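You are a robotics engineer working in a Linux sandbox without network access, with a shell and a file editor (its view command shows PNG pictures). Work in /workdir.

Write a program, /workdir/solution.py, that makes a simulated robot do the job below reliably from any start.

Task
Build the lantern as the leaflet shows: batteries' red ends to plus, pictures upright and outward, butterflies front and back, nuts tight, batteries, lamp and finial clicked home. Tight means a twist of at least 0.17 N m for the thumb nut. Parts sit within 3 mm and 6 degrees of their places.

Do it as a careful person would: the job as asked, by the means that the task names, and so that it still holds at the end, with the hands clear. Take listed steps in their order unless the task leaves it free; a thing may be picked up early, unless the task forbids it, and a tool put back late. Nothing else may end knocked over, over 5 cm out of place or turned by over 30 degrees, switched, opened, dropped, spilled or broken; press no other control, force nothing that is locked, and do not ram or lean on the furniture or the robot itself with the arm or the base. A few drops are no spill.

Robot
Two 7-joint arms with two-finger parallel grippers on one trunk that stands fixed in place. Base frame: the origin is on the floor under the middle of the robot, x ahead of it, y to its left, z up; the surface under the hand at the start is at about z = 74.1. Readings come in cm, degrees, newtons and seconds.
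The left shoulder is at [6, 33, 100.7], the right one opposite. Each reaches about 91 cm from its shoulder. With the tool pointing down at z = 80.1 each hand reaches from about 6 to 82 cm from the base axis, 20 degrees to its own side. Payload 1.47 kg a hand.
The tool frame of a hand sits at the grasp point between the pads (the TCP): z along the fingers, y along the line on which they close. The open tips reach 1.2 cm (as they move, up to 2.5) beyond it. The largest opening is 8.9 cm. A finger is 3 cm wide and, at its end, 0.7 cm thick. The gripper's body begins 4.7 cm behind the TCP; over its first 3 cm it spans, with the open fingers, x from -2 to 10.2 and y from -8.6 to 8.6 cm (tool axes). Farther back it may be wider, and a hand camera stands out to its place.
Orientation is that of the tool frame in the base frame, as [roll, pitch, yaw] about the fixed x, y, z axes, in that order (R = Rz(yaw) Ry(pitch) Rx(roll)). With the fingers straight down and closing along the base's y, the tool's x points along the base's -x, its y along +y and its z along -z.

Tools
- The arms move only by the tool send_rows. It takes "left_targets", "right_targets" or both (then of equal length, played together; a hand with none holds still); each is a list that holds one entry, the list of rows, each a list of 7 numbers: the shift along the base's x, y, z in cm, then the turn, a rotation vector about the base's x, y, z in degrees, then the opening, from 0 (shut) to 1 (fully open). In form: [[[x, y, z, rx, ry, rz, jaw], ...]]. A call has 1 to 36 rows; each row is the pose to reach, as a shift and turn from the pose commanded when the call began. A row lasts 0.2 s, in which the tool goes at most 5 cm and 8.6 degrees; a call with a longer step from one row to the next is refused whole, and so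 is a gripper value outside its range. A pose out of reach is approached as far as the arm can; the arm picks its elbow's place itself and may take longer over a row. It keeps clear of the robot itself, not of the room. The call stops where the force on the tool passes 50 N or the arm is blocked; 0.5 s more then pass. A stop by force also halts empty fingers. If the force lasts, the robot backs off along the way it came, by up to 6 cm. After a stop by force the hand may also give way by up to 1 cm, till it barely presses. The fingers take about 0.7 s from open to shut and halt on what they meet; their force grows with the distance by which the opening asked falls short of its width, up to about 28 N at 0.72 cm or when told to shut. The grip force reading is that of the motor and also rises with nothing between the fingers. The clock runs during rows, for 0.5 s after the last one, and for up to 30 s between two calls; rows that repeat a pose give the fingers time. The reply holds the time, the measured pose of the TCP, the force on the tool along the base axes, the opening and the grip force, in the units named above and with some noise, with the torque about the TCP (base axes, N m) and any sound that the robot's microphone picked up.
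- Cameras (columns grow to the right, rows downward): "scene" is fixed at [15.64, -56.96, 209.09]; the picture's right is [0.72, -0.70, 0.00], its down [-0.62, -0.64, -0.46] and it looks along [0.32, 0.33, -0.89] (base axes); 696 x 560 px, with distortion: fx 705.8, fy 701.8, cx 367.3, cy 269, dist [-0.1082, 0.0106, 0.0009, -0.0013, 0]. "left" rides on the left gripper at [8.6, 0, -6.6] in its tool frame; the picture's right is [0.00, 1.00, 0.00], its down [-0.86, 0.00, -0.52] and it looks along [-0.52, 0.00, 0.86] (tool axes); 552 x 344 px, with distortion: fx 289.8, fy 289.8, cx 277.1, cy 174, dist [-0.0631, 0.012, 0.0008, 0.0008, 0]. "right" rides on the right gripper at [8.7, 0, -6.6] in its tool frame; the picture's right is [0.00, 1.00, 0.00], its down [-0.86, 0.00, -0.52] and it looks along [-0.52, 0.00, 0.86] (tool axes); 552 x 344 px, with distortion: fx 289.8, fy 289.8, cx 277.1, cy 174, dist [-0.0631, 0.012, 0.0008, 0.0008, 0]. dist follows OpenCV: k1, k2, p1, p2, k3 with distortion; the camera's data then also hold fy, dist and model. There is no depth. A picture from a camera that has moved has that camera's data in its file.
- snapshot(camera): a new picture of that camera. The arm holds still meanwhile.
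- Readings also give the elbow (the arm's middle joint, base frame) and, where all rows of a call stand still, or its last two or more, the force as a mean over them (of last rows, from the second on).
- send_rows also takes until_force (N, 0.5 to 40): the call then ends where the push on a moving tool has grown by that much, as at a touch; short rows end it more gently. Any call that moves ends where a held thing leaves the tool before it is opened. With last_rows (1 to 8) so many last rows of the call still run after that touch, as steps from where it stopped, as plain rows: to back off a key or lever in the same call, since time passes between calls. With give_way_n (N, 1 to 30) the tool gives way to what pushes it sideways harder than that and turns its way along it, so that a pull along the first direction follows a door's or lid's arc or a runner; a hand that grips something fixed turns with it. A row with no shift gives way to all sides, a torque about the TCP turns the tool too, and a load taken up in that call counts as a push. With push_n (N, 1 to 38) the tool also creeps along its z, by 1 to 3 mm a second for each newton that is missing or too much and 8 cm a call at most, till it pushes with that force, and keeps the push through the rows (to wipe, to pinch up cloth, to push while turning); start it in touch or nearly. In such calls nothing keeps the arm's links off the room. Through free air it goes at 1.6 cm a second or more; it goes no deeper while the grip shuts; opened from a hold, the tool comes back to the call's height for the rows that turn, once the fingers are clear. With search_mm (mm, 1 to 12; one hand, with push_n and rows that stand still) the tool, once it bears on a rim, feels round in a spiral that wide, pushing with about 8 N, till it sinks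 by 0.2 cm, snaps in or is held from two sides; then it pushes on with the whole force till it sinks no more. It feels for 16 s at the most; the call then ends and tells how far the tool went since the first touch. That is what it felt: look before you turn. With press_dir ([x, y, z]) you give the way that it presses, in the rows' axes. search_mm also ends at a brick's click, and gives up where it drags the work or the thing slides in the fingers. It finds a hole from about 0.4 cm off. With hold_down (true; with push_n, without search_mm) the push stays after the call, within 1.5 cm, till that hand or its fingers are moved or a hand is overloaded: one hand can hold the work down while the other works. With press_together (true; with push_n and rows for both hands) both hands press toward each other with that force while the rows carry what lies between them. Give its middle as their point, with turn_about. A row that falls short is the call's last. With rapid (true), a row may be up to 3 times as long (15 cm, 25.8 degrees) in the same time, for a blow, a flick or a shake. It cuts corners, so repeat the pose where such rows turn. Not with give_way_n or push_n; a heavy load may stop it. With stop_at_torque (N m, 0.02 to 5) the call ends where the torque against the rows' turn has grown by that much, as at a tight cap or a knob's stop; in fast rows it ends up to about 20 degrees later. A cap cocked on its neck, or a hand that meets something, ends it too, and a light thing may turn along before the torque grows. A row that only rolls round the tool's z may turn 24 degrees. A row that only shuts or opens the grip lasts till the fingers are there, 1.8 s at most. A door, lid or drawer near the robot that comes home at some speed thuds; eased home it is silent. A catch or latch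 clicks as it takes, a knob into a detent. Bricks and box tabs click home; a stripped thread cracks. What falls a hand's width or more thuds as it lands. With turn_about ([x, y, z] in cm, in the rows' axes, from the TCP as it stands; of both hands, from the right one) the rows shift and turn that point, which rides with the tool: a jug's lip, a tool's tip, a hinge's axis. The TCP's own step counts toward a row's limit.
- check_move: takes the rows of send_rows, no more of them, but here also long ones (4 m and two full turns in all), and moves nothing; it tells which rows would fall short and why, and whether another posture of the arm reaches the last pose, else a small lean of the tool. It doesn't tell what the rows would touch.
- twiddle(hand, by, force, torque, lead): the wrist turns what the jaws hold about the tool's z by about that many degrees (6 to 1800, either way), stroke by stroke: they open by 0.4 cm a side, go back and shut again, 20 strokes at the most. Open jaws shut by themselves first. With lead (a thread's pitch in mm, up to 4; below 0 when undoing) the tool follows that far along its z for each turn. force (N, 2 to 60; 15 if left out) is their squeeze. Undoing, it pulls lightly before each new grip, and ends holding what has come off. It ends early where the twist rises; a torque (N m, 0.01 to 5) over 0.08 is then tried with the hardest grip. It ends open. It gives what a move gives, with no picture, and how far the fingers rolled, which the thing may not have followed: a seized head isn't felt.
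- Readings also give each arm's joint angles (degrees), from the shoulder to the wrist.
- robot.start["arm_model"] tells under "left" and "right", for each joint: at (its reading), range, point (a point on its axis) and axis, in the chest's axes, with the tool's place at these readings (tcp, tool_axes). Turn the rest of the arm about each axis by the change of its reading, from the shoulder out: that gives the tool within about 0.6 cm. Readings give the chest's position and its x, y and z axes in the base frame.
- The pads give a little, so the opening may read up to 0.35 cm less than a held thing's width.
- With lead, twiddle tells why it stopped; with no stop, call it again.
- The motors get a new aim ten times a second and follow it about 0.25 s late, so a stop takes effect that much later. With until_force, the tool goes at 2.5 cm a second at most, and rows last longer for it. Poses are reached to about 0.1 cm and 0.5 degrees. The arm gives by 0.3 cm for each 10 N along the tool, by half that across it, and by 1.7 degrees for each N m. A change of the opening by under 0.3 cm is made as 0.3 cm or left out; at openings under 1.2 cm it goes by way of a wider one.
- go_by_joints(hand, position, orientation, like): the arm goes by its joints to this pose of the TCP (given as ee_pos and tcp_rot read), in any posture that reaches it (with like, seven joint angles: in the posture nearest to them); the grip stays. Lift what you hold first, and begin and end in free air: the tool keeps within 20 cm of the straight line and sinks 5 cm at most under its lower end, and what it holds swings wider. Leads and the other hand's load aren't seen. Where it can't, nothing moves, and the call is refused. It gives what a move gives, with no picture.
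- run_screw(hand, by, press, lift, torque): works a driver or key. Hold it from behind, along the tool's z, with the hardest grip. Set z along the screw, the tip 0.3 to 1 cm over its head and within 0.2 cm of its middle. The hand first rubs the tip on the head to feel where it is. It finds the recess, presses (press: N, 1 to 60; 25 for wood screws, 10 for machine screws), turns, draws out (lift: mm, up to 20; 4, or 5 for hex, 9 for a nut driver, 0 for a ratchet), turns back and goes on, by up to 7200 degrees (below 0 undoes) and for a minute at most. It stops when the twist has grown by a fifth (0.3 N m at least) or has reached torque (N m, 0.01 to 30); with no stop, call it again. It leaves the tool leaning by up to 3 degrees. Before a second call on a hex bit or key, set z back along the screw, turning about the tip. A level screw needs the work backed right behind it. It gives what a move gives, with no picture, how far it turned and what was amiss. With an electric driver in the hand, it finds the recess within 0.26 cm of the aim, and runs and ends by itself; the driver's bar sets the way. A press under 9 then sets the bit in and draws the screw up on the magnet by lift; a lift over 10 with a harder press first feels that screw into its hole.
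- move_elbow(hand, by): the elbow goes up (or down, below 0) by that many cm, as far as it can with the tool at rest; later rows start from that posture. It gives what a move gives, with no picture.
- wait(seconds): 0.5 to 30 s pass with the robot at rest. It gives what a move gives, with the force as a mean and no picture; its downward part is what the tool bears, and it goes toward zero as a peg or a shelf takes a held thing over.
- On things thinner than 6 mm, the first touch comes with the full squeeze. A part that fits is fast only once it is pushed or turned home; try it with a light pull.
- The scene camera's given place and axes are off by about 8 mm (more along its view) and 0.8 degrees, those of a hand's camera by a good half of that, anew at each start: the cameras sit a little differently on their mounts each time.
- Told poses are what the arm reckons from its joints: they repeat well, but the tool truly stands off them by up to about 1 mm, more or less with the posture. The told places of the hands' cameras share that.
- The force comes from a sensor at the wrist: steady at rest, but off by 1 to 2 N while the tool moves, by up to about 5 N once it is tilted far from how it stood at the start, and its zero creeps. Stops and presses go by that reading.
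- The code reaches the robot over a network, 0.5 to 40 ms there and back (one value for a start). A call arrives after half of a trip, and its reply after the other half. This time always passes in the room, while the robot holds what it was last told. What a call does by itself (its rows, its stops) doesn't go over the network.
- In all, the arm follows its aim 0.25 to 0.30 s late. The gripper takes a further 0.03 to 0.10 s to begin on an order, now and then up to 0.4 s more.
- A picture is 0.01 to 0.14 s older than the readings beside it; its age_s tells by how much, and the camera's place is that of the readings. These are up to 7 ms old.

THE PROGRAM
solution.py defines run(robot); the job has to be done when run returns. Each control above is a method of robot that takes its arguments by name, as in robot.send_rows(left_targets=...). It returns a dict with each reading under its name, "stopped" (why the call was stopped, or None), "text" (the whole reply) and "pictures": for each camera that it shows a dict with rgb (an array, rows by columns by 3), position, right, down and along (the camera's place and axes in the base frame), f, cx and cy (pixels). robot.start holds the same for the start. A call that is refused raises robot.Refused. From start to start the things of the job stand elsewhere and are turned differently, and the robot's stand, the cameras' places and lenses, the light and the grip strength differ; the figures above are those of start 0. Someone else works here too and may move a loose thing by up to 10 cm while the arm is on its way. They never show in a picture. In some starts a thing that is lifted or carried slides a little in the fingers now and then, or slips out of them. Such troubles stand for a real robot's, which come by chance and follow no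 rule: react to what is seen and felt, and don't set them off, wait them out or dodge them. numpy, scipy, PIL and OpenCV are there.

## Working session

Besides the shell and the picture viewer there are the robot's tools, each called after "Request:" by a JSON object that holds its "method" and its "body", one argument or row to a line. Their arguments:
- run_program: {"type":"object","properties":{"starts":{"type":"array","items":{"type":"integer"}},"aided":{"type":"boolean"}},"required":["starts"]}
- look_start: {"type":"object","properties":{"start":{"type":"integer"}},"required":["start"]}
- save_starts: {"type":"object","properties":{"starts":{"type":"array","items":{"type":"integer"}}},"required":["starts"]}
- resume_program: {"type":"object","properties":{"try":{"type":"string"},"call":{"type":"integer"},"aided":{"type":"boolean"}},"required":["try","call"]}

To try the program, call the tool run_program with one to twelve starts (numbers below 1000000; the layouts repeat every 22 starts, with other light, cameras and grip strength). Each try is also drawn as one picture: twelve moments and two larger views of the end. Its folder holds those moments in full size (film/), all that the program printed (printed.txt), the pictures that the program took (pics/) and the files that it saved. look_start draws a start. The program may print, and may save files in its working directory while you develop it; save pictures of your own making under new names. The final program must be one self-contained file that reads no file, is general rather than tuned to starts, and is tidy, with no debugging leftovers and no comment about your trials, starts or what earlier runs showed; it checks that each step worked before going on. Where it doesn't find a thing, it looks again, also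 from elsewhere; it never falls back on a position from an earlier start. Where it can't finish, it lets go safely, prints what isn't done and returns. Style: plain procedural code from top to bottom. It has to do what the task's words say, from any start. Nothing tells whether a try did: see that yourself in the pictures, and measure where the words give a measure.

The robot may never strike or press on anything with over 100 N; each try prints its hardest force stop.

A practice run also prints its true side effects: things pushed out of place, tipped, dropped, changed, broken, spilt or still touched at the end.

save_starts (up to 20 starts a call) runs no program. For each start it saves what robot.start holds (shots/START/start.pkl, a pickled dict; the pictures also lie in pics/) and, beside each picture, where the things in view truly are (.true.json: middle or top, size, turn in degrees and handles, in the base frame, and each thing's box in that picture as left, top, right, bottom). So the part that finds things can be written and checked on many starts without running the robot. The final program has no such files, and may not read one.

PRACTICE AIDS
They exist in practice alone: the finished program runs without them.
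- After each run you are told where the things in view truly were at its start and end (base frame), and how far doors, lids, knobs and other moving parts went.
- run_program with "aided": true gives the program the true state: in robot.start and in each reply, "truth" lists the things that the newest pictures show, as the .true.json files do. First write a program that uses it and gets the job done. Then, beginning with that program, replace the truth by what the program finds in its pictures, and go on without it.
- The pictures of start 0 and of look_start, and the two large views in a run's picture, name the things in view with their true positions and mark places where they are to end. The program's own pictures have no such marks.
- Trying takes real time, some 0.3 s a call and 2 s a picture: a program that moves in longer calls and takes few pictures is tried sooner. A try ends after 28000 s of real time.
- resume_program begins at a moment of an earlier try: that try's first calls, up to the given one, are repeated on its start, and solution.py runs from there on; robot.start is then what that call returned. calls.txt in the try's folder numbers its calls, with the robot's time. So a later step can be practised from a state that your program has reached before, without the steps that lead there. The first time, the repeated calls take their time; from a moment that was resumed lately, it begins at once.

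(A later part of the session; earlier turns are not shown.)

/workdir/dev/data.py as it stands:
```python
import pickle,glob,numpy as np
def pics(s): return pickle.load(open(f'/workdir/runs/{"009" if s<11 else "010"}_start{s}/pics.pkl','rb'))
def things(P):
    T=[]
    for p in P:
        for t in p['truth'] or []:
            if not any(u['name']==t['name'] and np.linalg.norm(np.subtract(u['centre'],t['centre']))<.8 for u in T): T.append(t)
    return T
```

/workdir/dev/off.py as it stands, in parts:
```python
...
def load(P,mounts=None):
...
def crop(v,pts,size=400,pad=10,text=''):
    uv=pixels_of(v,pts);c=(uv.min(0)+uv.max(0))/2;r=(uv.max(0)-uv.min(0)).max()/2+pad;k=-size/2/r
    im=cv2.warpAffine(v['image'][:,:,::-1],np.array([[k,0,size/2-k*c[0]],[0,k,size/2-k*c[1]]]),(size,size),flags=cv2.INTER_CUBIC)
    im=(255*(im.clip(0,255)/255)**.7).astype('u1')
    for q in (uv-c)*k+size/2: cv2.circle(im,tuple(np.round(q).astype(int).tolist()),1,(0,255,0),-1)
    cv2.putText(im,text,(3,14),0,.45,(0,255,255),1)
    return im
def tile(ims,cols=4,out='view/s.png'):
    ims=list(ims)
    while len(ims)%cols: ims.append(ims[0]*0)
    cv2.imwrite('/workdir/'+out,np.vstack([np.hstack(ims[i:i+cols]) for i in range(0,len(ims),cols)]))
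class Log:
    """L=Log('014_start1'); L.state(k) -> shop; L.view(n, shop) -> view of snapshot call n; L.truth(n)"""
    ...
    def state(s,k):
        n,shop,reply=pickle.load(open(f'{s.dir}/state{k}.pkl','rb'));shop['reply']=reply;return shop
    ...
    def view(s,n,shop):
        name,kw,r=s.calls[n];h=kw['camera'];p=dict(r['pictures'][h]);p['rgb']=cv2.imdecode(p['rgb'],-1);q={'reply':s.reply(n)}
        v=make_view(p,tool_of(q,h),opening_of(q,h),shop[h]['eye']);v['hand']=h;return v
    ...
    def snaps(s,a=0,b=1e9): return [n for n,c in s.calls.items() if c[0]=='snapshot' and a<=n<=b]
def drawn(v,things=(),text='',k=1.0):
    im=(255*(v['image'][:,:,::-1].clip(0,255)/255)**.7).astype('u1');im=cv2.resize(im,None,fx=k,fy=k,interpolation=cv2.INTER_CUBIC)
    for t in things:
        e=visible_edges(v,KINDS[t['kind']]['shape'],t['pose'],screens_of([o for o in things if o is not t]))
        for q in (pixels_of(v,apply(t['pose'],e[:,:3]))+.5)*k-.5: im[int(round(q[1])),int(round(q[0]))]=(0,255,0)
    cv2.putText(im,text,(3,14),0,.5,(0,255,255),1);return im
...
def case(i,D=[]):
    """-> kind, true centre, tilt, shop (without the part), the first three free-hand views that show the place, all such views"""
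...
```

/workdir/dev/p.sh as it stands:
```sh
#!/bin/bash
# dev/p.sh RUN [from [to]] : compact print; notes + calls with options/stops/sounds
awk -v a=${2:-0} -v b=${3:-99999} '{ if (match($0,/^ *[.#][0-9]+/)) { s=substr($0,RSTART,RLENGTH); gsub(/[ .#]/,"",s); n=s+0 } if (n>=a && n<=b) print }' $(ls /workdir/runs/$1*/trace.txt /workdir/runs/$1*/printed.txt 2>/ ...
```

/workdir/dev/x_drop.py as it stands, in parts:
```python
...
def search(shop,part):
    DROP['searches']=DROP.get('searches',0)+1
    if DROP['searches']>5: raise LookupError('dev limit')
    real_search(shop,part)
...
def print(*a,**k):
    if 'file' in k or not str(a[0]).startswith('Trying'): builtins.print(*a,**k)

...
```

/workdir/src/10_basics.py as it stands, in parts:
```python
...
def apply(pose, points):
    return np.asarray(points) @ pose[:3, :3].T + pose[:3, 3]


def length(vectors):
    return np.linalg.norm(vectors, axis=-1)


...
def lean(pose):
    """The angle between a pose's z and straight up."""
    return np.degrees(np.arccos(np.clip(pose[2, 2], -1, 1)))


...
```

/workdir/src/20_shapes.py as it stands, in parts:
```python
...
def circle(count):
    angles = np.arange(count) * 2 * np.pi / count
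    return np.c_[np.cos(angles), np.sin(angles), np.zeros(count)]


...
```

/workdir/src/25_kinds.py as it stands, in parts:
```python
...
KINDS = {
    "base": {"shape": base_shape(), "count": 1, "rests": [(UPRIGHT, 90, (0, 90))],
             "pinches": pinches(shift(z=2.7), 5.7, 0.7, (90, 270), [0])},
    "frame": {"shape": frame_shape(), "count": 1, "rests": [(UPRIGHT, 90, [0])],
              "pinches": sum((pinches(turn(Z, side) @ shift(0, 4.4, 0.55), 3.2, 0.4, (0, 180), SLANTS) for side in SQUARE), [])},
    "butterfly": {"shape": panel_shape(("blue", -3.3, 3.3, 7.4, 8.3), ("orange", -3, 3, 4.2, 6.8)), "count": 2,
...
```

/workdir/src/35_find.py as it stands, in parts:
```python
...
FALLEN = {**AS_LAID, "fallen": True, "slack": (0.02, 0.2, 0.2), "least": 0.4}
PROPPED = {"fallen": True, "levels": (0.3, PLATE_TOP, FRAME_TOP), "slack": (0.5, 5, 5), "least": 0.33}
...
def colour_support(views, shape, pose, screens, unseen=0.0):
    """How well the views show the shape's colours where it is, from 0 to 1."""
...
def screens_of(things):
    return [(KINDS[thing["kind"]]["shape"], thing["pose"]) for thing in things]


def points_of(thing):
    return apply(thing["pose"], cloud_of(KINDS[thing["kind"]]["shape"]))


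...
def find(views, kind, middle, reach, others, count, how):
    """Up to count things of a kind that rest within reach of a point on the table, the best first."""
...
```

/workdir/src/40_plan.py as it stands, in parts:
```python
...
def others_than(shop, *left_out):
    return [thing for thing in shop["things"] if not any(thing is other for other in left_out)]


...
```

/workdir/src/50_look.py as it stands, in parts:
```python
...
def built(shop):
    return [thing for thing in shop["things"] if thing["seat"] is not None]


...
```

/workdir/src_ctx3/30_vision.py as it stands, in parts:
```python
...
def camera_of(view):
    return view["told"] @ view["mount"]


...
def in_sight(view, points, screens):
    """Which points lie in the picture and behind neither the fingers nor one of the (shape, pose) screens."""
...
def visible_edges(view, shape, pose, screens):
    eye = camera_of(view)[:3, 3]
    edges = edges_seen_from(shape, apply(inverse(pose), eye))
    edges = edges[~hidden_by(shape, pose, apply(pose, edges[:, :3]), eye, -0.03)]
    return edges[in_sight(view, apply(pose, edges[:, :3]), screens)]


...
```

Request:
{"method": "run_program", "body": {
  "starts": [66,67,68,69,70,71,72,73,74,75],
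  "aided": true
}}

```text
start 66: the program ran to its end; ended at 2026 s after 1039 calls; force stops 0; side effects: none; picture: runs/024_start66/film.png
truly, at the start (base frame, cm): lantern base middle [39.8, -11.0, 80.6], turned -8.0 degrees; amber shade middle [60.8, -4.4, 76.7], turned 40.0 degrees; grooved post middle [47.6, 11.7, 78.7], turned -132.0 degrees; grooved post middle [43.9, 1.9, 78.7], turned -79.0 degrees; grooved post middle [68.8, 16.2, 78.7], turned -118.0 degrees; grooved post middle [59.8, 9.3, 78.7], turned -66.0 degrees; butterfly panel middle [70.5, -13.4, 79.1], turned -82.0 degrees; tulip panel middle [69.0, -2.9, 79.1], turned -82.0 degrees; butterfly panel middle [75.6, -2.0, 79.1], turned -82.0 degrees; tulip panel middle [77.1, -12.5, 79.1], turned -82.0 degrees; top frame middle [74.0, -27.2, 74.6], turned -81.0 degrees; lantern roof middle [58.8, -53.4, 76.7], turned -139.0 degrees; battery middle [83.4, 9.9, 74.8], turned 63.0 degrees; battery middle [58.1, -16.0, 74.8], turned 137.0 degrees; lamp unit middle [71.3, -40.6, 76.5], turned 99.0 degrees; thumb nut middle [51.4, -29.4, 74.8], turned -73.0 degrees
truly, at the end (base frame, cm): lantern base middle [39.9, -11.0, 80.6], turned -8.0 degrees; grooved post middle [43.8, -16.2, 80.1], turned 83.0 degrees; grooved post middle [34.7, -15.0, 80.2], turned -98.0 degrees; butterfly panel middle [39.2, -15.6, 80.3], turned -8.0 degrees; top frame middle [40.0, -11.1, 85.3], turned -98.0 degrees; lantern roof middle [40.0, -11.2, 87.7], turned -138.0 degrees; battery middle [89.4, 9.5, 74.9], turned -9.0 degrees; thumb nut middle [34.7, -14.9, 87.0], turned 113.0 degrees; thumb nut middle [59.0, -32.6, 74.8], turned -52.0 degrees; thumb nut middle [45.7, -41.8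, 74.8], turned -64.0 degrees; thumb nut middle [63.9, -32.9, 74.8], turned -87.0 degrees; crystal finial middle [40.0, -11.2, 91.0], turned 107.0 degrees; wax pot middle [50.2, 49.9, 75.2], turned -86.0 degrees; resin pen middle [54.4, 43.3, 76.0], turned -86.0 degrees; resin pen middle [54.8, 38.3, 76.0], turned -86.0 degrees; resin pen middle [55.1, 33.6, 76.0], turned -86.0 degrees
The lantern is built.

start 67: the program ran to its end; ended at 1721 s after 1098 calls; force stops 0; side effects: none; picture: runs/024_start67/film.png
truly, at the start (base frame, cm): lantern base middle [51.6, -2.2, 80.9], turned 155.0 degrees; amber shade middle [64.3, 4.5, 77.1], turned 171.0 degrees; grooved post middle [49.6, 10.3, 79.1], turned -86.0 degrees; grooved post middle [53.5, 29.6, 79.1], turned -78.0 degrees; grooved post middle [48.7, 23.6, 79.1], turned -64.0 degrees; grooved post middle [57.9, 32.7, 79.1], turned -42.0 degrees; butterfly panel middle [72.6, 14.6, 79.5], turned -62.0 degrees; tulip panel middle [67.7, 24.0, 79.5], turned -62.0 degrees; butterfly panel middle [73.6, 27.1, 79.5], turned -62.0 degrees; tulip panel middle [78.5, 17.7, 79.5], turned -62.0 degrees; top frame middle [81.8, -16.3, 75.0], turned -85.0 degrees; lantern roof middle [78.2, -37.1, 77.0], turned -120.0 degrees; battery middle [42.0, 26.3, 75.2], turned 115.0 degrees; battery middle [49.5, 16.0, 75.2], turned -73.0 degrees; lamp unit middle [54.8, -23.4, 76.9], turned 0.0 degrees; thumb nut middle [67.8, -14.5, 75.2], turned -157.0 degrees
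truly, at the end (base frame, cm): lantern base middle [39.5, 0.0, 80.9], turned -180.0 degrees; amber shade middle [39.6, 0.0, 81.2], turned 30.0 degrees; grooved post middle [34.9, 4.6, 80.5], turned -90.0 degrees; grooved post middle [34.9, -4.6, 80.5], turned 90.0 degrees; grooved post middle [44.1, 4.6, 80.5], turned -89.0 degrees; grooved post middle [44.1, -4.6, 80.5], turned -1.0 degrees; butterfly panel middle [39.4, 4.7, 80.7], turned -180.0 degrees; tulip panel middle [34.9, 0.0, 80.7], turned 90.0 degrees; butterfly panel middle [65.0, 12.3, 75.5], turned -71.0 degrees; tulip panel middle [44.2, 0.0, 80.7], turned 90.0 degrees; top frame middle [39.6, 0.0, 85.6], turned -180.0 degrees; lantern roof middle [39.6, 0.1, 88.0], turned 59.0 degrees; lamp unit middle [39.5, 0.0, 78.7], turned 0.0 degrees; thumb nut middle [67.8, -14.5, 75.2], turned -157.0 degrees; thumb nut middle [64.0, -27.0, 75.2], turned -93.0 degrees; thumb nut middle [44.1, 4.6, 87.4], turned 70.0 degrees
The lantern is built.

start 68: the program ran to its end; ended at 1372 s after 836 calls; force stops 0; side effects: none; picture: runs/024_start68/film.png
truly, at the start (base frame, cm): lantern base middle [65.7, -3.4, 80.7], turned -83.0 degrees; amber shade middle [54.0, -40.0, 76.9], turned 99.0 degrees; grooved post middle [59.1, 16.2, 78.9], turned -114.0 degrees; grooved post middle [66.3, 13.1, 78.9], turned -86.0 degrees; grooved post middle [67.0, 19.4, 78.9], turned -69.0 degrees; grooved post middle [63.0, 27.2, 78.9], turned -81.0 degrees; butterfly panel middle [74.9, 2.3, 79.3], turned -82.0 degrees; tulip panel middle [73.4, 12.8, 79.3], turned -82.0 degrees; butterfly panel middle [79.9, 13.7, 79.3], turned -82.0 degrees; tulip panel middle [81.4, 3.2, 79.3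], turned -82.0 degrees; top frame middle [76.5, -19.4, 74.8], turned -78.0 degrees; lantern roof middle [79.1, -40.3, 76.9], turned -168.0 degrees; battery middle [70.8, 30.1, 75.0], turned 98.0 degrees; battery middle [49.9, -10.0, 75.0], turned -76.0 degrees; lamp unit middle [51.3, -21.9, 76.7], turned -154.0 degrees; thumb nut middle [63.5, -18.8, 75.0], turned -162.0 degrees
truly, at the end (base frame, cm): lantern base middle [40.0, 5.7, 80.7], turned -90.0 degrees; amber shade middle [40.0, 5.7, 81.0], turned 129.0 degrees; grooved post middle [35.4, 10.3, 80.3], turned -1.0 degrees; grooved post middle [35.3, 1.1, 80.3], turned 0.0 degrees; grooved post middle [44.6, 10.3, 80.3], turned -90.0 degrees; grooved post middle [44.6, 1.0, 80.3], turned 0.0 degrees; butterfly panel middle [35.3, 5.7, 80.5], turned -91.0 degrees; tulip panel middle [40.0, 1.0, 80.5], turned 1.0 degrees; butterfly panel middle [44.7, 5.7, 80.5], turned 90.0 degrees; tulip panel middle [40.0, 10.3, 80.5], turned -180.0 degrees; top frame middle [40.0, 5.7, 85.4], turned 0.0 degrees; lantern roof middle [39.9, 5.7, 87.9], turned 102.0 degrees; lamp unit middle [40.0, 5.7, 78.5], turned 90.0 degrees; thumb nut middle [32.0, 5.6, 75.0], turned 179.0 degrees; thumb nut middle [64.9, -33.3, 75.0], turned -108.0 degrees; thumb nut middle [58.3, -32.6, 75.0], turned -93.0 degrees
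The lantern is built.

start 69: the program ran to its end; ended at 1720 s after 1056 calls; force stops 0; side effects: none; picture: runs/024_start69/film.png
truly, at the start (base frame, cm): lantern base middle [62.1, 7.8, 80.7], turned -80.0 degrees; amber shade middle [73.8, -19.1, 76.9], turned 145.0 degrees; grooved post middle [54.9, 26.2, 78.9], turned -85.0 degrees; grooved post middle [46.4, 25.5, 78.9], turned -71.0 degrees; grooved post middle [58.9, 28.9, 78.9], turned -59.0 degrees; grooved post middle [52.6, 31.2, 78.9], turned -105.0 degrees; butterfly panel middle [72.1, 12.4, 79.2], turned -80.0 degrees; tulip panel middle [70.3, 22.9, 79.2], turned -80.0 degrees; butterfly panel middle [76.8, 24.0, 79.2], turned -80.0 degrees; tulip panel middle [78.6, 13.5, 79.2], turned -80.0 degrees; top frame middle [75.6, -5.9, 74.8], turned -78.0 degrees; lantern roof middle [51.0, -34.3, 76.8], turned -162.0 degrees; battery middle [40.3, 12.9, 75.0], turned 51.0 degrees; battery middle [57.0, 42.2, 75.0], turned 79.0 degrees; lamp unit middle [58.9, -8.1, 76.7], turned 98.0 degrees; thumb nut middle [60.5, -15.3, 75.0], turned -118.0 degrees
truly, at the end (base frame, cm): lantern base middle [39.8, -4.1, 80.7], turned -90.0 degrees; amber shade middle [39.8, -4.1, 81.0], turned -159.0 degrees; grooved post middle [35.1, 0.5, 80.3], turned 1.0 degrees; grooved post middle [35.2, -8.7, 80.3], turned -90.0 degrees; grooved post middle [44.4, 0.6, 80.3], turned -89.0 degrees; grooved post middle [44.4, -8.6, 80.3], turned 0.0 degrees; butterfly panel middle [35.1, -4.0, 80.4], turned -90.0 degrees; tulip panel middle [50.6, 11.8, 75.2], turned -4.0 degrees; butterfly panel middle [44.5, -4.0, 80.4], turned 91.0 degrees; tulip panel middle [39.8, -8.7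, 80.4], turned 1.0 degrees; top frame middle [39.8, -4.0, 85.4], turned -180.0 degrees; lantern roof middle [39.8, -4.0, 87.8], turned 138.0 degrees; lamp unit middle [39.8, -4.1, 78.5], turned -90.0 degrees; thumb nut middle [35.1, 0.5, 87.2], turned -88.0 degrees; thumb nut middle [62.4, -22.2, 75.0], turned -92.0 degrees; thumb nut middle [59.6, -31.6, 75.0], turned -82.0 degrees
The lantern is built.

start 70: the program ran to its end; ended at 1291 s after 817 calls; force stops 0; side effects: none; picture: runs/024_start70/film.png
truly, at the start (base frame, cm): lantern base middle [59.0, 3.9, 81.2], turned 176.0 degrees; amber shade middle [46.9, -5.9, 77.4], turned 16.0 degrees; grooved post middle [46.1, 15.1, 79.4], turned -114.0 degrees; grooved post middle [64.9, 14.9, 79.4], turned -115.0 degrees; grooved post middle [72.6, 28.3, 79.4], turned -125.0 degrees; grooved post middle [57.2, 33.7, 79.4], turned -80.0 degrees; butterfly panel middle [71.1, 9.3, 79.8], turned -95.0 degrees; tulip panel middle [72.0, 19.9, 79.8], turned -95.0 degrees; butterfly panel middle [78.6, 19.4, 79.8], turned -95.0 degrees; tulip panel middle [77.7, 8.8, 79.8], turned -95.0 degrees; top frame middle [70.9, -14.4, 75.3], turned -91.0 degrees; lantern roof middle [43.7, -27.1, 77.4], turned 60.0 degrees; battery middle [43.4, 8.2, 75.5], turned -105.0 degrees; battery middle [71.3, -2.9, 75.5], turned 157.0 degrees; lamp unit middle [57.0, -11.6, 77.2], turned -35.0 degrees; thumb nut middle [64.2, -23.3, 75.5], turned 87.0 degrees
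truly, at the end (base frame, cm): lantern base middle [34.0, -1.9, 81.2], turned -179.0 degrees; grooved post middle [38.5, 2.8, 80.8], turned -179.0 degrees; grooved post middle [29.3, 2.6, 80.8], turned 1.0 degrees; butterfly panel middle [33.9, 2.8, 81.0], turned -179.0 degrees; top frame middle [33.9, -1.8, 85.9], turned 1.0 degrees; lantern roof middle [33.9, -1.8, 88.4], turned -126.0 degrees; thumb nut middle [64.2, -23.3, 75.5], turned 87.0 degrees; thumb nut middle [38.5, 2.7, 87.7], turned -137.0 degrees; thumb nut middle [46.6, -23.9, 75.5], turned -115.0 degrees; thumb nut middle [59.2, -34.9, 75.5], turned -114.0 degrees; crystal finial middle [33.9, -1.8, 91.7], turned -29.0 degrees; resin pen middle [63.0, 47.2, 76.7], turned -95.0 degrees; resin pen middle [63.4, 52.0, 76.7], turned -95.0 degrees; pen rest middle [63.8, 52.1, 75.7], turned -95.0 degrees; resin pen middle [63.9, 57.0, 76.7], turned -95.0 degrees; battery rest middle [57.1, 16.4, 75.5], turned -97.0 degrees
The lantern is built.

start 71: the program ran to its end; ended at 1638 s after 1009 calls; force stops 0; side effects: none; picture: runs/024_start71/film.png
truly, at the start (base frame, cm): lantern base middle [53.5, -10.9, 80.2], turned -24.0 degrees; amber shade middle [70.8, -13.4, 76.4], turned -153.0 degrees; grooved post middle [50.3, 9.2, 78.4], turned -131.0 degrees; grooved post middle [61.6, 13.2, 78.4], turned -118.0 degrees; grooved post middle [68.3, 19.9, 78.4], turned -101.0 degrees; grooved post middle [69.8, 24.2, 78.4], turned -103.0 degrees; butterfly panel middle [67.3, -2.5, 78.7], turned -90.0 degrees; tulip panel middle [67.3, 8.1, 78.7], turned -90.0 degrees; butterfly panel middle [73.9, 8.1, 78.7], turned -90.0 degrees; tulip panel middle [73.9, -2.5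, 78.7], turned -90.0 degrees; top frame middle [71.5, -27.5, 74.3], turned -86.0 degrees; lantern roof middle [64.4, -49.8, 76.3], turned -171.0 degrees; battery middle [76.8, -12.1, 74.5], turned 106.0 degrees; battery middle [37.9, -12.8, 74.5], turned 66.0 degrees; lamp unit middle [46.5, -45.8, 76.2], turned -21.0 degrees; thumb nut middle [56.1, -23.0, 74.5], turned -15.0 degrees
truly, at the end (base frame, cm): lantern base middle [53.4, -11.0, 80.2], turned -24.0 degrees; grooved post middle [47.4, -13.4, 79.8], turned -114.0 degrees; grooved post middle [55.8, -17.1, 79.8], turned -114.0 degrees; grooved post middle [59.5, -8.7, 79.8], turned 156.0 degrees; grooved post middle [51.0, -5.0, 79.8], turned -23.0 degrees; butterfly panel middle [55.3, -6.9, 79.9], turned 156.0 degrees; tulip panel middle [49.1, -9.1, 79.9], turned -113.0 degrees; top frame middle [53.5, -11.0, 84.9], turned -114.0 degrees; lantern roof middle [53.5, -11.0, 87.3], turned -179.0 degrees; thumb nut middle [56.0, -22.9, 74.5], turned -15.0 degrees; thumb nut middle [52.3, -34.3, 74.5], turned -110.0 degrees; thumb nut middle [61.6, -42.0, 74.5], turned -118.0 degrees; crystal finial middle [66.4, -11.3, 75.0], turned -154.0 degrees; resin pen middle [60.9, 38.2, 75.7], turned -93.0 degrees; resin pen middle [61.1, 43.0, 75.7], turned -93.0 degrees; resin pen middle [61.4, 48.0, 75.7], turned -93.0 degrees
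The lantern is built.

start 72: the program ran to its end; ended at 1262 s after 823 calls; force stops 0; side effects: none; picture: runs/024_start72/film.png
truly, at the start (base frame, cm): lantern base middle [63.6, -9.3, 79.7], turned -99.0 degrees; amber shade middle [48.3, -49.9, 75.9], turned 13.0 degrees; grooved post middle [50.9, 9.3, 77.9], turned -128.0 degrees; grooved post middle [59.6, 20.1, 77.9], turned -135.0 degrees; grooved post middle [72.5, 11.4, 77.9], turned -84.0 degrees; grooved post middle [67.1, 22.5, 77.9], turned -75.0 degrees; butterfly panel middle [73.9, -7.6, 78.3], turned -100.0 degrees; tulip panel middle [75.8, 2.9, 78.3], turned -100.0 degrees; butterfly panel middle [82.3, 1.7, 78.3], turned -100.0 degrees; tulip panel middle [80.4, -8.7, 78.3], turned -100.0 degrees; top frame middle [72.7, -28.9, 73.8], turned -100.0 degrees; lantern roof middle [69.1, -51.3, 75.9], turned 169.0 degrees; battery middle [47.3, -21.2, 74.0], turned 122.0 degrees; battery middle [55.0, -20.5, 74.0], turned -64.0 degrees; lamp unit middle [49.7, -7.8, 75.7], turned -163.0 degrees; thumb nut middle [55.3, -33.0, 74.0], turned -100.0 degrees
truly, at the end (base frame, cm): lantern base middle [36.0, 4.0, 79.7], turned -90.0 degrees; grooved post middle [31.4, 8.6, 79.3], turned -90.0 degrees; grooved post middle [31.4, -0.7, 79.3], turned 90.0 degrees; grooved post middle [40.6, 8.5, 79.3], turned 179.0 degrees; grooved post middle [40.6, -0.7, 79.3], turned 91.0 degrees; tulip panel middle [36.0, -0.8, 79.5], turned 0.0 degrees; butterfly panel middle [40.6, 3.9, 79.5], turned 90.0 degrees; tulip panel middle [36.0, 8.6, 79.5], turned 180.0 degrees; top frame middle [36.1, 3.9, 84.4], turned 180.0 degrees; lantern roof middle [36.1, 3.9,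 86.9], turned 98.0 degrees; thumb nut middle [55.3, -33.0, 74.0], turned -100.0 degrees; thumb nut middle [31.4, 8.6, 86.2], turned 134.0 degrees; thumb nut middle [49.1, -37.7, 74.0], turned -89.0 degrees; thumb nut middle [56.6, -45.1, 74.0], turned 68.0 degrees; crystal finial middle [36.1, 3.9, 90.2], turned 64.0 degrees
The lantern is built.

start 73: the program ran to its end; ended at 1075 s after 656 calls; force stops 0; side effects: none; picture: runs/024_start73/film.png
truly, at the start (base frame, cm): lantern base middle [55.2, 3.3, 79.5], turned -132.0 degrees; amber shade middle [72.5, -12.6, 75.7], turned 12.0 degrees; grooved post middle [67.5, 32.0, 77.7], turned -115.0 degrees; grooved post middle [56.0, 31.5, 77.7], turned -78.0 degrees; grooved post middle [72.9, 34.1, 77.7], turned -106.0 degrees; grooved post middle [62.1, 38.1, 77.7], turned -98.0 degrees; butterfly panel middle [70.7, 10.4, 78.1], turned -83.0 degrees; tulip panel middle [69.3, 20.9, 78.1], turned -83.0 degrees; butterfly panel middle [75.8, 21.7, 78.1], turned -83.0 degrees; tulip panel middle [77.2, 11.2, 78.1], turned -83.0 degrees; top frame middle [81.7, -8.2, 73.6], turned -164.0 degrees; lantern roof middle [44.3, -17.5, 75.6], turned 20.0 degrees; battery middle [44.2, 21.3, 73.8], turned 71.0 degrees; battery middle [78.5, 38.1, 73.8], turned -147.0 degrees; lamp unit middle [57.4, -12.2, 75.5], turned 79.0 degrees; thumb nut middle [67.4, -14.3, 73.8], turned -63.0 degrees
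truly, at the end (base frame, cm): lantern base middle [55.3, 3.4, 79.5], turned -132.0 degrees; grooved post middle [48.8, 3.1, 79.1], turned -132.0 degrees; butterfly panel middle [51.9, 6.6, 79.3], turned -132.0 degrees; top frame middle [55.3, 3.5, 84.2], turned -132.0 degrees; lantern roof middle [55.4, 3.5, 86.6], turned -108.0 degrees; thumb nut middle [67.4, -14.3, 73.8], turned -63.0 degrees; thumb nut middle [57.3, -29.9, 73.8], turned -70.0 degrees; thumb nut middle [85.6, -22.1, 73.8], turned -99.0 degrees; crystal finial middle [55.4, 3.5, 90.0], turned 126.0 degrees; resin pen middle [55.3, 49.9, 75.0], turned -78.0 degrees; resin pen middle [54.3, 54.6, 75.0], turned -78.0 degrees; pen rest middle [54.6, 54.7, 74.0], turned -78.0 degrees
The lantern is built.

start 74: the program ran to its end; ended at 1612 s after 968 calls; force stops 0; side effects: none; picture: runs/024_start74/film.png
truly, at the start (base frame, cm): lantern base middle [38.7, -25.2, 80.2], turned 172.0 degrees; amber shade middle [49.6, -38.0, 76.4], turned 110.0 degrees; grooved post middle [74.3, 17.9, 78.4], turned -104.0 degrees; grooved post middle [73.6, 10.5, 78.4], turned -89.0 degrees; grooved post middle [68.9, 22.6, 78.4], turned -72.0 degrees; grooved post middle [72.5, 27.1, 78.4], turned -100.0 degrees; butterfly panel middle [68.5, -7.6, 78.7], turned -122.0 degrees; tulip panel middle [74.2, 1.4, 78.7], turned -122.0 degrees; butterfly panel middle [79.7, -2.1, 78.7], turned -122.0 degrees; tulip panel middle [74.1, -11.1, 78.7], turned -122.0 degrees; top frame middle [72.5, -24.7, 74.3], turned 169.0 degrees; lantern roof middle [70.9, -44.6, 76.3], turned 106.0 degrees; battery middle [62.2, 26.2, 74.5], turned -52.0 degrees; battery middle [87.0, 22.3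, 74.5], turned 135.0 degrees; lamp unit middle [51.1, 0.0, 76.2], turned -168.0 degrees; thumb nut middle [59.3, -14.5, 74.5], turned -85.0 degrees
truly, at the end (base frame, cm): lantern base middle [36.0, -2.0, 80.2], turned -180.0 degrees; grooved post middle [31.4, -6.6, 79.8], turned -180.0 degrees; grooved post middle [31.4, 2.6, 79.8], turned 179.0 degrees; grooved post middle [40.6, 2.6, 79.8], turned -90.0 degrees; grooved post middle [40.5, -6.6, 79.8], turned -90.0 degrees; butterfly panel middle [36.0, -6.7, 79.9], turned 0.0 degrees; butterfly panel middle [36.0, 2.7, 79.9], turned -180.0 degrees; tulip panel middle [40.6, -2.0, 79.9], turned 90.0 degrees; top frame middle [36.0, -2.0, 84.9], turned -90.0 degrees; lantern roof middle [36.1, -1.9, 87.3], turned -74.0 degrees; thumb nut middle [59.3, -14.5, 74.5], turned -85.0 degrees; thumb nut middle [62.8, -22.5, 74.5], turned -103.0 degrees; thumb nut middle [40.5, 2.6, 86.7], turned -60.0 degrees; thumb nut middle [52.2, -33.3, 74.5], turned -84.0 degrees; crystal finial middle [36.1, -1.9, 90.6], turned 144.0 degrees; resin pen middle [68.7, 41.3, 75.7], turned -98.0 degrees
The lantern is built.

start 75: the program ran to its end; ended at 1557 s after 953 calls; force stops 0; side effects: none; picture: runs/024_start75/film.png
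truly, at the start (base frame, cm): lantern base middle [43.4, 29.2, 79.4], turned 26.0 degrees; amber shade middle [70.0, -10.9, 75.6], turned -48.0 degrees; grooved post middle [64.1, 13.7, 77.6], turned -83.0 degrees; grooved post middle [57.0, 27.2, 77.6], turned -88.0 degrees; grooved post middle [60.8, 21.6, 77.6], turned -107.0 degrees; grooved post middle [61.3, 31.2, 77.6], turned -86.0 degrees; butterfly panel middle [68.7, 8.1, 78.0], turned -105.0 degrees; tulip panel middle [71.4, 18.3, 78.0], turned -105.0 degrees; butterfly panel middle [77.8, 16.7, 78.0], turned -105.0 degrees; tulip panel middle [75.1, 6.4, 78.0], turned -105.0 degrees; top frame middle [42.5, 2.2, 73.5], turned -163.0 degrees; lantern roof middle [64.5, -20.7, 75.5], turned -58.0 degrees; battery middle [63.1, -5.2, 73.7], turned -122.0 degrees; battery middle [42.5, 14.2, 73.7], turned -14.0 degrees; lamp unit middle [36.9, -12.4, 75.4], turned -170.0 degrees; thumb nut middle [55.0, -14.0, 73.7], turned -92.0 degrees
truly, at the end (base frame, cm): lantern base middle [43.7, 29.1, 79.4], turned 26.0 degrees; grooved post middle [37.5, 31.2, 79.0], turned -154.0 degrees; grooved post middle [41.5, 22.9, 79.0], turned 26.0 degrees; grooved post middle [49.9, 26.9, 79.0], turned 116.0 degrees; butterfly panel middle [45.7, 24.9, 79.2], turned 26.0 degrees; tulip panel middle [39.5, 27.1, 79.2], turned -64.0 degrees; top frame middle [43.8, 29.1, 84.1], turned -154.0 degrees; lantern roof middle [43.8, 29.1, 86.5], turned -166.0 degrees; thumb nut middle [54.8, -15.5, 74.2], turned 158.0 degrees; thumb nut middle [63.3, -29.3, 73.7], turned -162.0 degrees; thumb nut middle [64.0, -39.1, 73.7], turned -97.0 degrees; thumb nut middle [41.6, 23.0, 85.9], turned -107.0 degrees; crystal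 finial middle [43.8, 29.1, 89.9], turned 69.0 degrees; resin pen middle [61.4, 42.7, 74.9], turned -94.0 degrees; resin pen middle [61.7, 47.5, 74.9], turned -94.0 degrees; pen rest middle [62.1, 47.5, 73.9], turned -94.0 degrees
The lantern is built.
```

```bash
cd /workdir; for s in 66 67 68 69 70 71 72 73 74 75; do echo "== $s: $(grep -E "DROP|FAILED|RECOVERED|FORCED| drag |TROUBLE|Error" runs/024_start$s/trace.txt | sed -E 's/ t[0-9]+ / /; s/DROP ([a-z]+).*height ([0-9]+).*/DROP \1 \2/; s/^#[0-9]+ TROUBLE (the [a-z]+ slipped out|the hand was stopped on its way [a-z]+)//; s/^#[0-9]+ RECOVERED.*/ok;/; s/^#[0-9]+ FORCED/F/; s/drag ([a-z]+) .*/drag/; s/^#[0-9]+ TROUBLE the/T:/' | uniq -c | sed -E 's/^ *1 //; s/^ *([0-9]+) /\1x/' | tr '\n' ' ')"; done | cut -c1-700; python dev/t_find2.py 2>&1 | tail -15 | cut -c1-200
```

```text
== 66: T: battery was not seen between the fingers 5xT: battery cannot be reached #210 FAILED battery dev limit #252 DROP shade 16  ok; #384 DROP post 15  ok; #441 DROP post 16  ok; #527 DROP post 18  ok; #632 DROP tulip 3  ok; #687 DROP butterfly 15  ok; #767 DROP tulip 10  ok; #881 DROP nut 12  F #902 drag ok; #984 DROP finial 5  ok; 
== 67: #121 DROP battery 17  ok; #218 DROP shade 12  ok; #299 DROP post 8  ok; #433 DROP butterfly 17  ok; #506 DROP tulip 16  F #527 drag ok; #582 DROP butterfly 16  9xT: lantern was not seen in its place #901 FAILED butterfly the lantern was not seen in its place #1034 DROP finial 14  F #1055 drag ok; 
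== 68: #303 DROP butterfly 19  F #326 drag T: fingers missed the butterfly 2xT: arm could not swing across  ok; #504 DROP butterfly 15  ok; #629 DROP nut 13  F #652 drag ok; #742 DROP finial 7  T: finial has moved ok; 
== 69: #179 DROP shade 14  ok; #283 DROP post 15  ok; #396 DROP post 15  F #417 drag ok; #484 DROP butterfly 16  F #505 drag ok; #564 DROP tulip 16  F #585 drag ok; #639 DROP butterfly 15  ok; #726 DROP tulip 25  5xT: fingers met something beside the tulip #867 FAILED tulip dev limit #899 DROP nut 2  F #920 drag T: fingers missed the nut ok; #1007 DROP finial 13  ok; 
== 70: #269 DROP post 16  F #290 drag ok; #371 DROP tulip 3  ok; #430 DROP butterfly 16  ok; #488 DROP tulip 15  F #512 drag ok; T: frame was not seen between the fingers #637 DROP nut 9  ok; #718 DROP finial 9  ok; 
== 71: #64 DROP battery 17  F #111 drag T: battery was not seen between the fingers ok; T: shade has moved #259 DROP battery 17  F #280 drag ok; #426 DROP post 16  F #451 drag ok; #582 DROP butterfly 12  ok; #663 DROP butterfly 15  F #688 drag ok; #809 DROP nut 14  ok; #888 DROP finial 22  #1008 FAILED finial the finial was not found 
== 72: #177 DROP shade 2  ok; #261 DROP post 8  ok; #370 DROP butterfly 15  ok; T: hand met something #569 DROP nut 12 2x ok;  #722 DROP finial 12 2x ok; 
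== 73: #305 DROP tulip 8  ok; #427 DROP nut 8  ok; #541 DROP finial 5  #562 drag #584 drag ok; 
== 74: #88 DROP battery 17  F #111 drag ok; #174 DROP post 15  ok; T: post was not seen in its place #407 DROP post 9  ok; #501 DROP butterfly 16  ok; T: fingers missed the butterfly T: butterfly was not seen between the fingers #667 DROP butterfly 7  F #691 drag ok; #805 DROP nut 13  F #826 drag ok; #916 DROP finial 13  ok; 
== 75: #61 DROP battery 11  F #86 drag T: battery was not seen between the fingers ok; #174 DROP battery 17  F #196 drag ok; #363 DROP post 17  ok; #499 DROP tulip 17  ok; #555 DROP butterfly 19  F #576 drag ok; #721 DROP nut 2  ok; #890 DROP finial 10  ok; 
base      [0.28 0.35 0.41] [0. 0. 0.] []
frame     [0.59 0.66 0.78] [0.1  0.14 0.22] [(1, 0.37, 0)]
butterfly [0.21 0.26 0.33] [0.06 0.12 0.13] [(5, 0.35, 1), (5, 0.44, 1), (6, 0.43, 2), (10, 0.58, 0), (11, 0.31, 0), (17, 0.37, 0)]
tulip     [0.25 0.29 0.34] [0.08 0.16 0.22] [(1, 0.31, 1), (6, 0.41, 0), (6, 0.77, 0), (8, 0.3, 0), (8, 0.32, 0), (11, 0.33, 0), (16, 0.58, 1)]
rack      [0.14 0.25 0.45] [0. 0. 0.] []
leaflet   [0.67 0.7  0.82] [0. 0. 0.] []
roof      [0.51 0.54 0.61] [0.03 0.04 0.05] [(16, 0.59, 0)]
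lamp      [0.49 0.53 0.58] [0.06 0.15 0.19] []
shade     [0.57 0.64 0.7 ] [0.23 0.31 0.46] []
post      [0.46 0.51 0.59] [0.21 0.23 0.27] []
battery   [0.37 0.44 0.54] [0. 0. 0.] [(12, 0.55, 0), (16, 0.33, 1)]
finial    [0.33 0.36 0.49] [0.08 0.1  0.1 ] [(2, 84), (3, 84), (5, 84), (16, 84)]
nut       [0.56 0.62 0.72] [0.21 0.25 0.27] []
17.61561072531818
[(0, 83.0, -26.0, 4, 0.76), (1, 89.0, -10.0, 10, 0.76), (2, 89.0, -17.0, 8, 0.83), (3, 86.0, -7.0, 7, 0.88), (4, 80.0, -15.0, -6, 0.79), (5, 81.0, -24.0, -3, 0.72), (6, 81.0, -31.0, -11, 0.67), (7, 91
```

```bash
cd /workdir; PAT=. W=130 dev/p.sh 024_start66 60 100 | grep -B12 -m1 TROUBLE;  W=150 dev/p.sh 024_start67 595 660 | grep -v "lantern 0" | head -14; W=150 dev/p.sh 024_start69 740 800 | grep -v "lantern 0" | head -14;  W=150 dev/p.sh 024_start71 888 1010 | grep -v "lantern 0" | head; PAT=. W=170 dev/p.sh 024_start72 | grep -B5 -m1 "hand met"; PAT=. W=250 dev/p.sh 024_start68 326 400| grep -B4 "could not swing\|missed" | head -12
```

```text
   .75 send r  [39.72 -12.44 78.52] F [-0.1 -0.6 0.2] T [0.07 -0.02 0] o 1.92
   .76 send r  [39.57 -12.47 89.81] F [-0.1 -0.4 -0.5] T [0.05 -0.01 0] o 1.92
#77 t143 lantern 0.66 [0.12 0.01 0.02 0 0 -0.13]
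#77 t143 seated battery 0.91 [-0.03 -0.03 0.22 -0.04 -0.28 -0.36]
#77 t143 === STEP 1.0 battery cpu 31.97
#77 t143 take battery left 14.66 tilt 28.0 28.0 5.0 [83.39 9.75 74.76]
   .78 send r  [39.55 -12.48 94.04] F [-0.2 -0.7 -0.1] T [0.1 -0.04 -0.01] o 1.92
   .79 go_b r  [36.03 -40.01 106.06] F [-0.1 -0.4 0.1] T [0.05 -0.02 0] o 1.92
   .80 send l  [36.01 40.03 105.97] F [-0.3 0.3 -0.1] T [-0.04 -0.05 -0.01] o 6.6
   .81 go_b l  [81.78 10.52 83.73] F [-0.3 0.4 0] T [-0.07 -0.03 -0.02] o 6.6
   .83 send l  [82.91 10.1 79.12] F [-0.1 0.1 0.4] T [-0.02 0.01 0] o 6.6
#84 t162 near battery 0.74 0.05 [-0.16 -0.11 0 0 0 -1.39]
#84 t162 TROUBLE the battery was not seen between the fingers
#597 t966 candidate panel's back 1.0 [60.97 10.4 76.13] 96.29 0.88
#603 t975 confirm panel's back [60.92 10.42 76.09] 95.99 0.83
#603 t975   truth [64.8 12.3 75.5 84.0]
#603 t975 take butterfly right 14.06 tilt 22.89 62.0 7.8 [68.72 14.18 75.18]
#610 t988 near butterfly 0.9 0.92 [0.02 -0.01 -0.01 0 0 -0.12]
#621 t1002 load butterfly 0.71 [0.02 0.01 -0.02 0.06 -2.39 -0.45]
#621 t1002 TROUBLE the lantern was not seen in its place
#629 t1013 load butterfly 0.91 [0.01 -0.02 -0.02 0.09 -0.11 -0.05]
   .632 send r {'until_force': 5} [61.74 10.51 77.33] F [0.4 0.6 1.3] T [-0.09 0.02 -0.02] o 7.83 STOP
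#632 t1018 set down 0.01
#641 t1032 take butterfly right 13.12 tilt 29.51 55.0 7.8 [68.84 14.02 75.24]
#646 t1045 near butterfly 0.76 0.64 [0 -0.06 -0.01 0 0 -1.08]
#656 t1058 load butterfly 0.72 [-0.05 0.02 -0.06 -0.54 -2.11 3.44]
#656 t1058 TROUBLE the lantern was not seen in its place
#741 t1188 candidate tulip 1.0 [50.39 7.67 74.43] 80.87 0.7
#747 t1205 confirm tulip [50.38 7.64 74.41] 80.43 0.78
#747 t1205   truth [50.6 12.0 75.2 81.0]
#747 t1205 take tulip left 13.09 tilt 35.43 45.0 7.8 [50.38 7.64 74.41]
#752 t1209 near tulip 0.82 0.76 [0 -0.01 0.01 0 0.0 0.06]
   .753 send l {'until_force': 6} [50.84 16.47 77.43] F [0.1 0.1 -0.5] T [-0.18 0.01 -0.07] o 8.87 STOP
#753 t1211 TROUBLE the fingers met something beside the tulip
#767 t1240 candidate tulip 0 [50.42 7.63 74.48] 89.79 0.45
#774 t1253 confirm tulip [50.39 7.65 74.39] 80.59 0.77
#774 t1253   truth [50.6 12.0 75.2 81.0]
#774 t1253 take tulip left 13.2 tilt 35.59 45.0 7.8 [50.39 7.65 74.39]
#779 t1257 near tulip 0.63 0.58 [-0.01 0.14 0.01 0 0 -0.18]
   .780 send l {'until_force': 6} [50.8 16.74 77.44] F [0 -0.2 0.4] T [-0.1 0.03 -0.09] o 8.93 STOP
#780 t1259 TROUBLE the fingers met something beside the tulip
#888 t1485 DROP finial [58.77 -29.4 98.86] height 22.25
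#888 t1485 TROUBLE the hand was stopped on its way across
#1008 t1630 FAILED finial the finial was not found
#1009 t1638 END cpu 219.52
#447 t695 === STEP 10.0 butterfly cpu 68.62
#447 t695 take butterfly left 9.87 tilt 28.43 28.0 7.8 [82.23 1.65 74.01]
   .448 go_b l  [79.72 2.17 89.74] F [-0.1 0.7 -0.4] T [-0.09 -0.05 -0.02] o 8.32
   .449 send l  [79.72 2.16 89.76] F [-0.2 0.6 -0.6] T [-0.09 -0.07 -0.02] o 8.9
   .451 send l  [81.51 1.75 86.0] F [-0.1 0.9 -0.4] T [-0.13 -0.03 -0.06] o 8.9 left hand out of reach, approached as far as the arm can: row 4 (row 4: the arm is stretch
#451 t701 TROUBLE the hand met something
#354 t576 near butterfly 0.93 0.91 [-0.06 0.11 -0.03 0 0 0.1]
   .355 send r {'until_force': 6} [52.51 -9.86 76.81] F [1.3 0.6 1.4] T [-0.12 0.27 0.01] o 8.88
   .356 send r  [52.5 -9.68 77.08] F [-0.1 1.8 5.0] T [-0.05 0.25 0.03] o 0.0
   .357 send r  [52.51 -9.64 77.04] F [1.2 0.5 1.0] T [-0.1 0.22 0.01] o 8.88
#357 t581 TROUBLE the fingers missed the butterfly
--
   .386 send r  [56.26 -12.16 76.6] F [2.0 0 5.7] T [-0.09 0.26 0.1] o 7.84
   .387 send r  [56.14 -12.18 79.28] F [1.8 0.5 1.0] T [-0.17 0.3 0.09] o 7.84
   .388 send r  [56.15 -12.22 104.35] F [1.6 0.5 0.7] T [-0.15 0.26 0.07] o 7.84
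#388 t643 REFUSED go_by_joints it found no way there; nothing moved
#388 t643 TROUBLE the arm could not swing across
```

```bash
cd /workdir && cat > /tmp/a.py <<'E'
exec(open('/workdir/dev/off.py').read())
L=Log('024_start67');shop=L.state(10);ims=[]
for n in (621,656):
    v=L.view(n,shop);ims.append(drawn(v,built(shop),str(n)));print(n,sum(len(visible_edges(v,*screens_of([t])[0],screens_of(others_than(shop,t)))) for t in built(shop)))
L=Log('024_start71');shop=L.state(18);c=np.array([66.4,-11.3,75]);V=[L.view(n,shop) for n in L.snaps(889,960)];V=[v for v in V if in_sight(v,c+circle(4),[]).all()];print(len(V),shop['table'])
ims.append(np.vstack([np.hstack([crop(v,c+3*circle(4),184)[:172] for v in V[k:k+3]]) for k in (0,3)]))
tile(ims,3)
pickle.dump((V,shop),open('/tmp/fin.pkl','wb'))
E
python /tmp/a.py
```

```text
621 1
656 9
24 73.81416630387176
```

View /workdir/view/s.png

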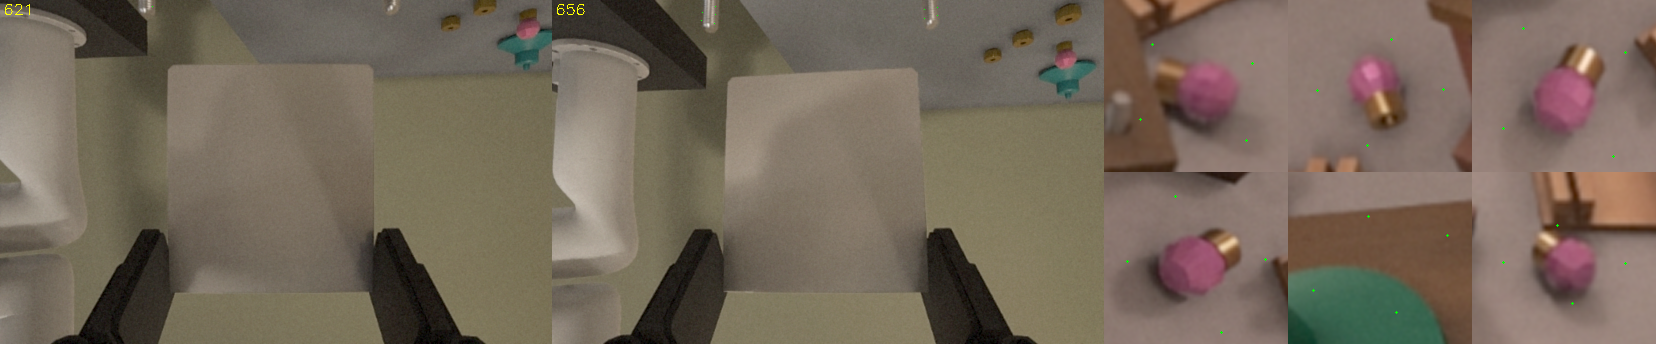

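```bash
cd /workdir && cat > /tmp/a.py <<'E'
exec(open('/workdir/dev/off.py').read())
V,shop=pickle.load(open('/tmp/fin.pkl','rb'));c=np.array([66.4,-11.3,75]);O=[t for t in shop['things'] if t['kind']!='finial'];sh=KINDS['finial']['shape']
for how in(FALLEN,PROPPED):
    f=find(V[3:12],'finial',np.r_[c[:2],shop['table']],(18,18),O,3,{**how,'least':.1})
    for x in f: print(points_of(x).mean(0)-c,lean(x['pose']),x['quality'],colour_support(V[3:12],sh,x['pose'],screens_of(O)))
kind,c2,tl,s2,V2,A2=case(102);N=sorted(A2,key=lambda v:length(camera_of(v)[:3,3]-c2))[:3]
g=find(N,'finial',np.r_[c2[:2],s2['table']],(8,8),s2['things'],1,{**PROPPED,'least':.1})[0];print(lean(g['pose']),g['quality'],colour_support(N,sh,g['pose'],[]),apply(g['pose'],2.1*Z)[2]-s2['table'])
tile([crop(v,apply(t['pose'],visible_edges(v,sh,t['pose'],[])[:,:3]),270) for t,U in((f[0],V[1:4]),(g,N)) for v in U],6)
E
python /tmp/a.py; grep -h -A1 " confirm " runs/02[34]_*/trace.txt | grep -v "^--" | python -c "
import sys,re,numpy as np,collections
R=collections.defaultdict(list);L=sys.stdin.read().split('\n')
for a,b in zip(L,L[1:]):
    m=re.search(r'confirm (.*?) \[(.*)\] (\S+) (\S+)',a)
    if m:
        t=re.search(r'\[(.*)\]',b);ok=None if not t else np.linalg.norm(np.array(t[1].split()[:3],float)-np.array(m[2].split(),float))<(2 if m[1]=='nut' else 5.5)
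        R[m[1],str(ok)].append(float(m[4]))
for k in sorted(R): v=sorted(R[k]);print(k,len(v),v[:6],v[-4:])
"
```

```text
[ 0.19 -0.21 -0.04] 83.88392255848926 0.2918281584632771 0.8659736061490043
[ 0.19 -0.29  0.03] 78.77290658031554 0.3331823373326266 0.8619872136692079
72.88984685547211 0.3163369974548536 0.9402994438425042 0.9929742508203248
('base', 'False') 3 [0.47, 0.58, 0.62] [0.47, 0.58, 0.62]
('battery', 'True') 34 [0.37, 0.38, 0.38, 0.39, 0.4, 0.4] [0.67, 0.68, 0.68, 0.69]
('butterfly', 'True') 11 [0.38, 0.47, 0.51, 0.56, 0.61, 0.63] [0.68, 0.73, 0.75, 0.76]
('finial', 'None') 26 [0.32, 0.33, 0.34, 0.35, 0.35, 0.36] [0.58, 0.59, 0.64, 0.66]
('frame', 'True') 7 [0.87, 0.88, 0.89, 0.91, 0.91, 0.92] [0.91, 0.91, 0.92, 0.92]
('lamp', 'False') 1 [0.09] [0.09]
('lamp', 'True') 9 [0.47, 0.58, 0.61, 0.62, 0.63, 0.65] [0.65, 0.71, 0.74, 0.74]
('nut', 'False') 19 [0.0, 0.49, 0.51, 0.55, 0.56, 0.56] [0.79, 0.79, 0.8, 0.86]
('nut', 'None') 1 [0.65] [0.65]
('nut', 'True') 17 [0.3, 0.33, 0.34, 0.42, 0.54, 0.58] [0.79, 0.79, 0.8, 0.81]
("panel's back", 'False') 1 [0.27] [0.27]
("panel's back", 'True') 46 [0.61, 0.66, 0.68, 0.69, 0.69, 0.71] [0.83, 0.83, 0.86, 0.88]
('post', 'False') 4 [-0.01, -0.0, 0.16, 0.5] [-0.01, -0.0, 0.16, 0.5]
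('post', 'True') 37 [0.09, 0.21, 0.27, 0.54, 0.58, 0.58] [0.78, 0.78, 0.78, 0.82]
('roof', 'True') 8 [0.61, 0.62, 0.64, 0.64, 0.65, 0.65] [0.65, 0.65, 0.67, 0.69]
('shade', 'False') 1 [0.06] [0.06]
('shade', 'True') 22 [0.49, 0.58, 0.61, 0.62, 0.63, 0.63] [0.76, 0.78, 0.78, 0.8]
('tulip', 'False') 1 [0.02] [0.02]
('tulip', 'True') 11 [0.43, 0.45, 0.46, 0.59, 0.6, 0.75] [0.77, 0.78, 0.78, 0.78]
```

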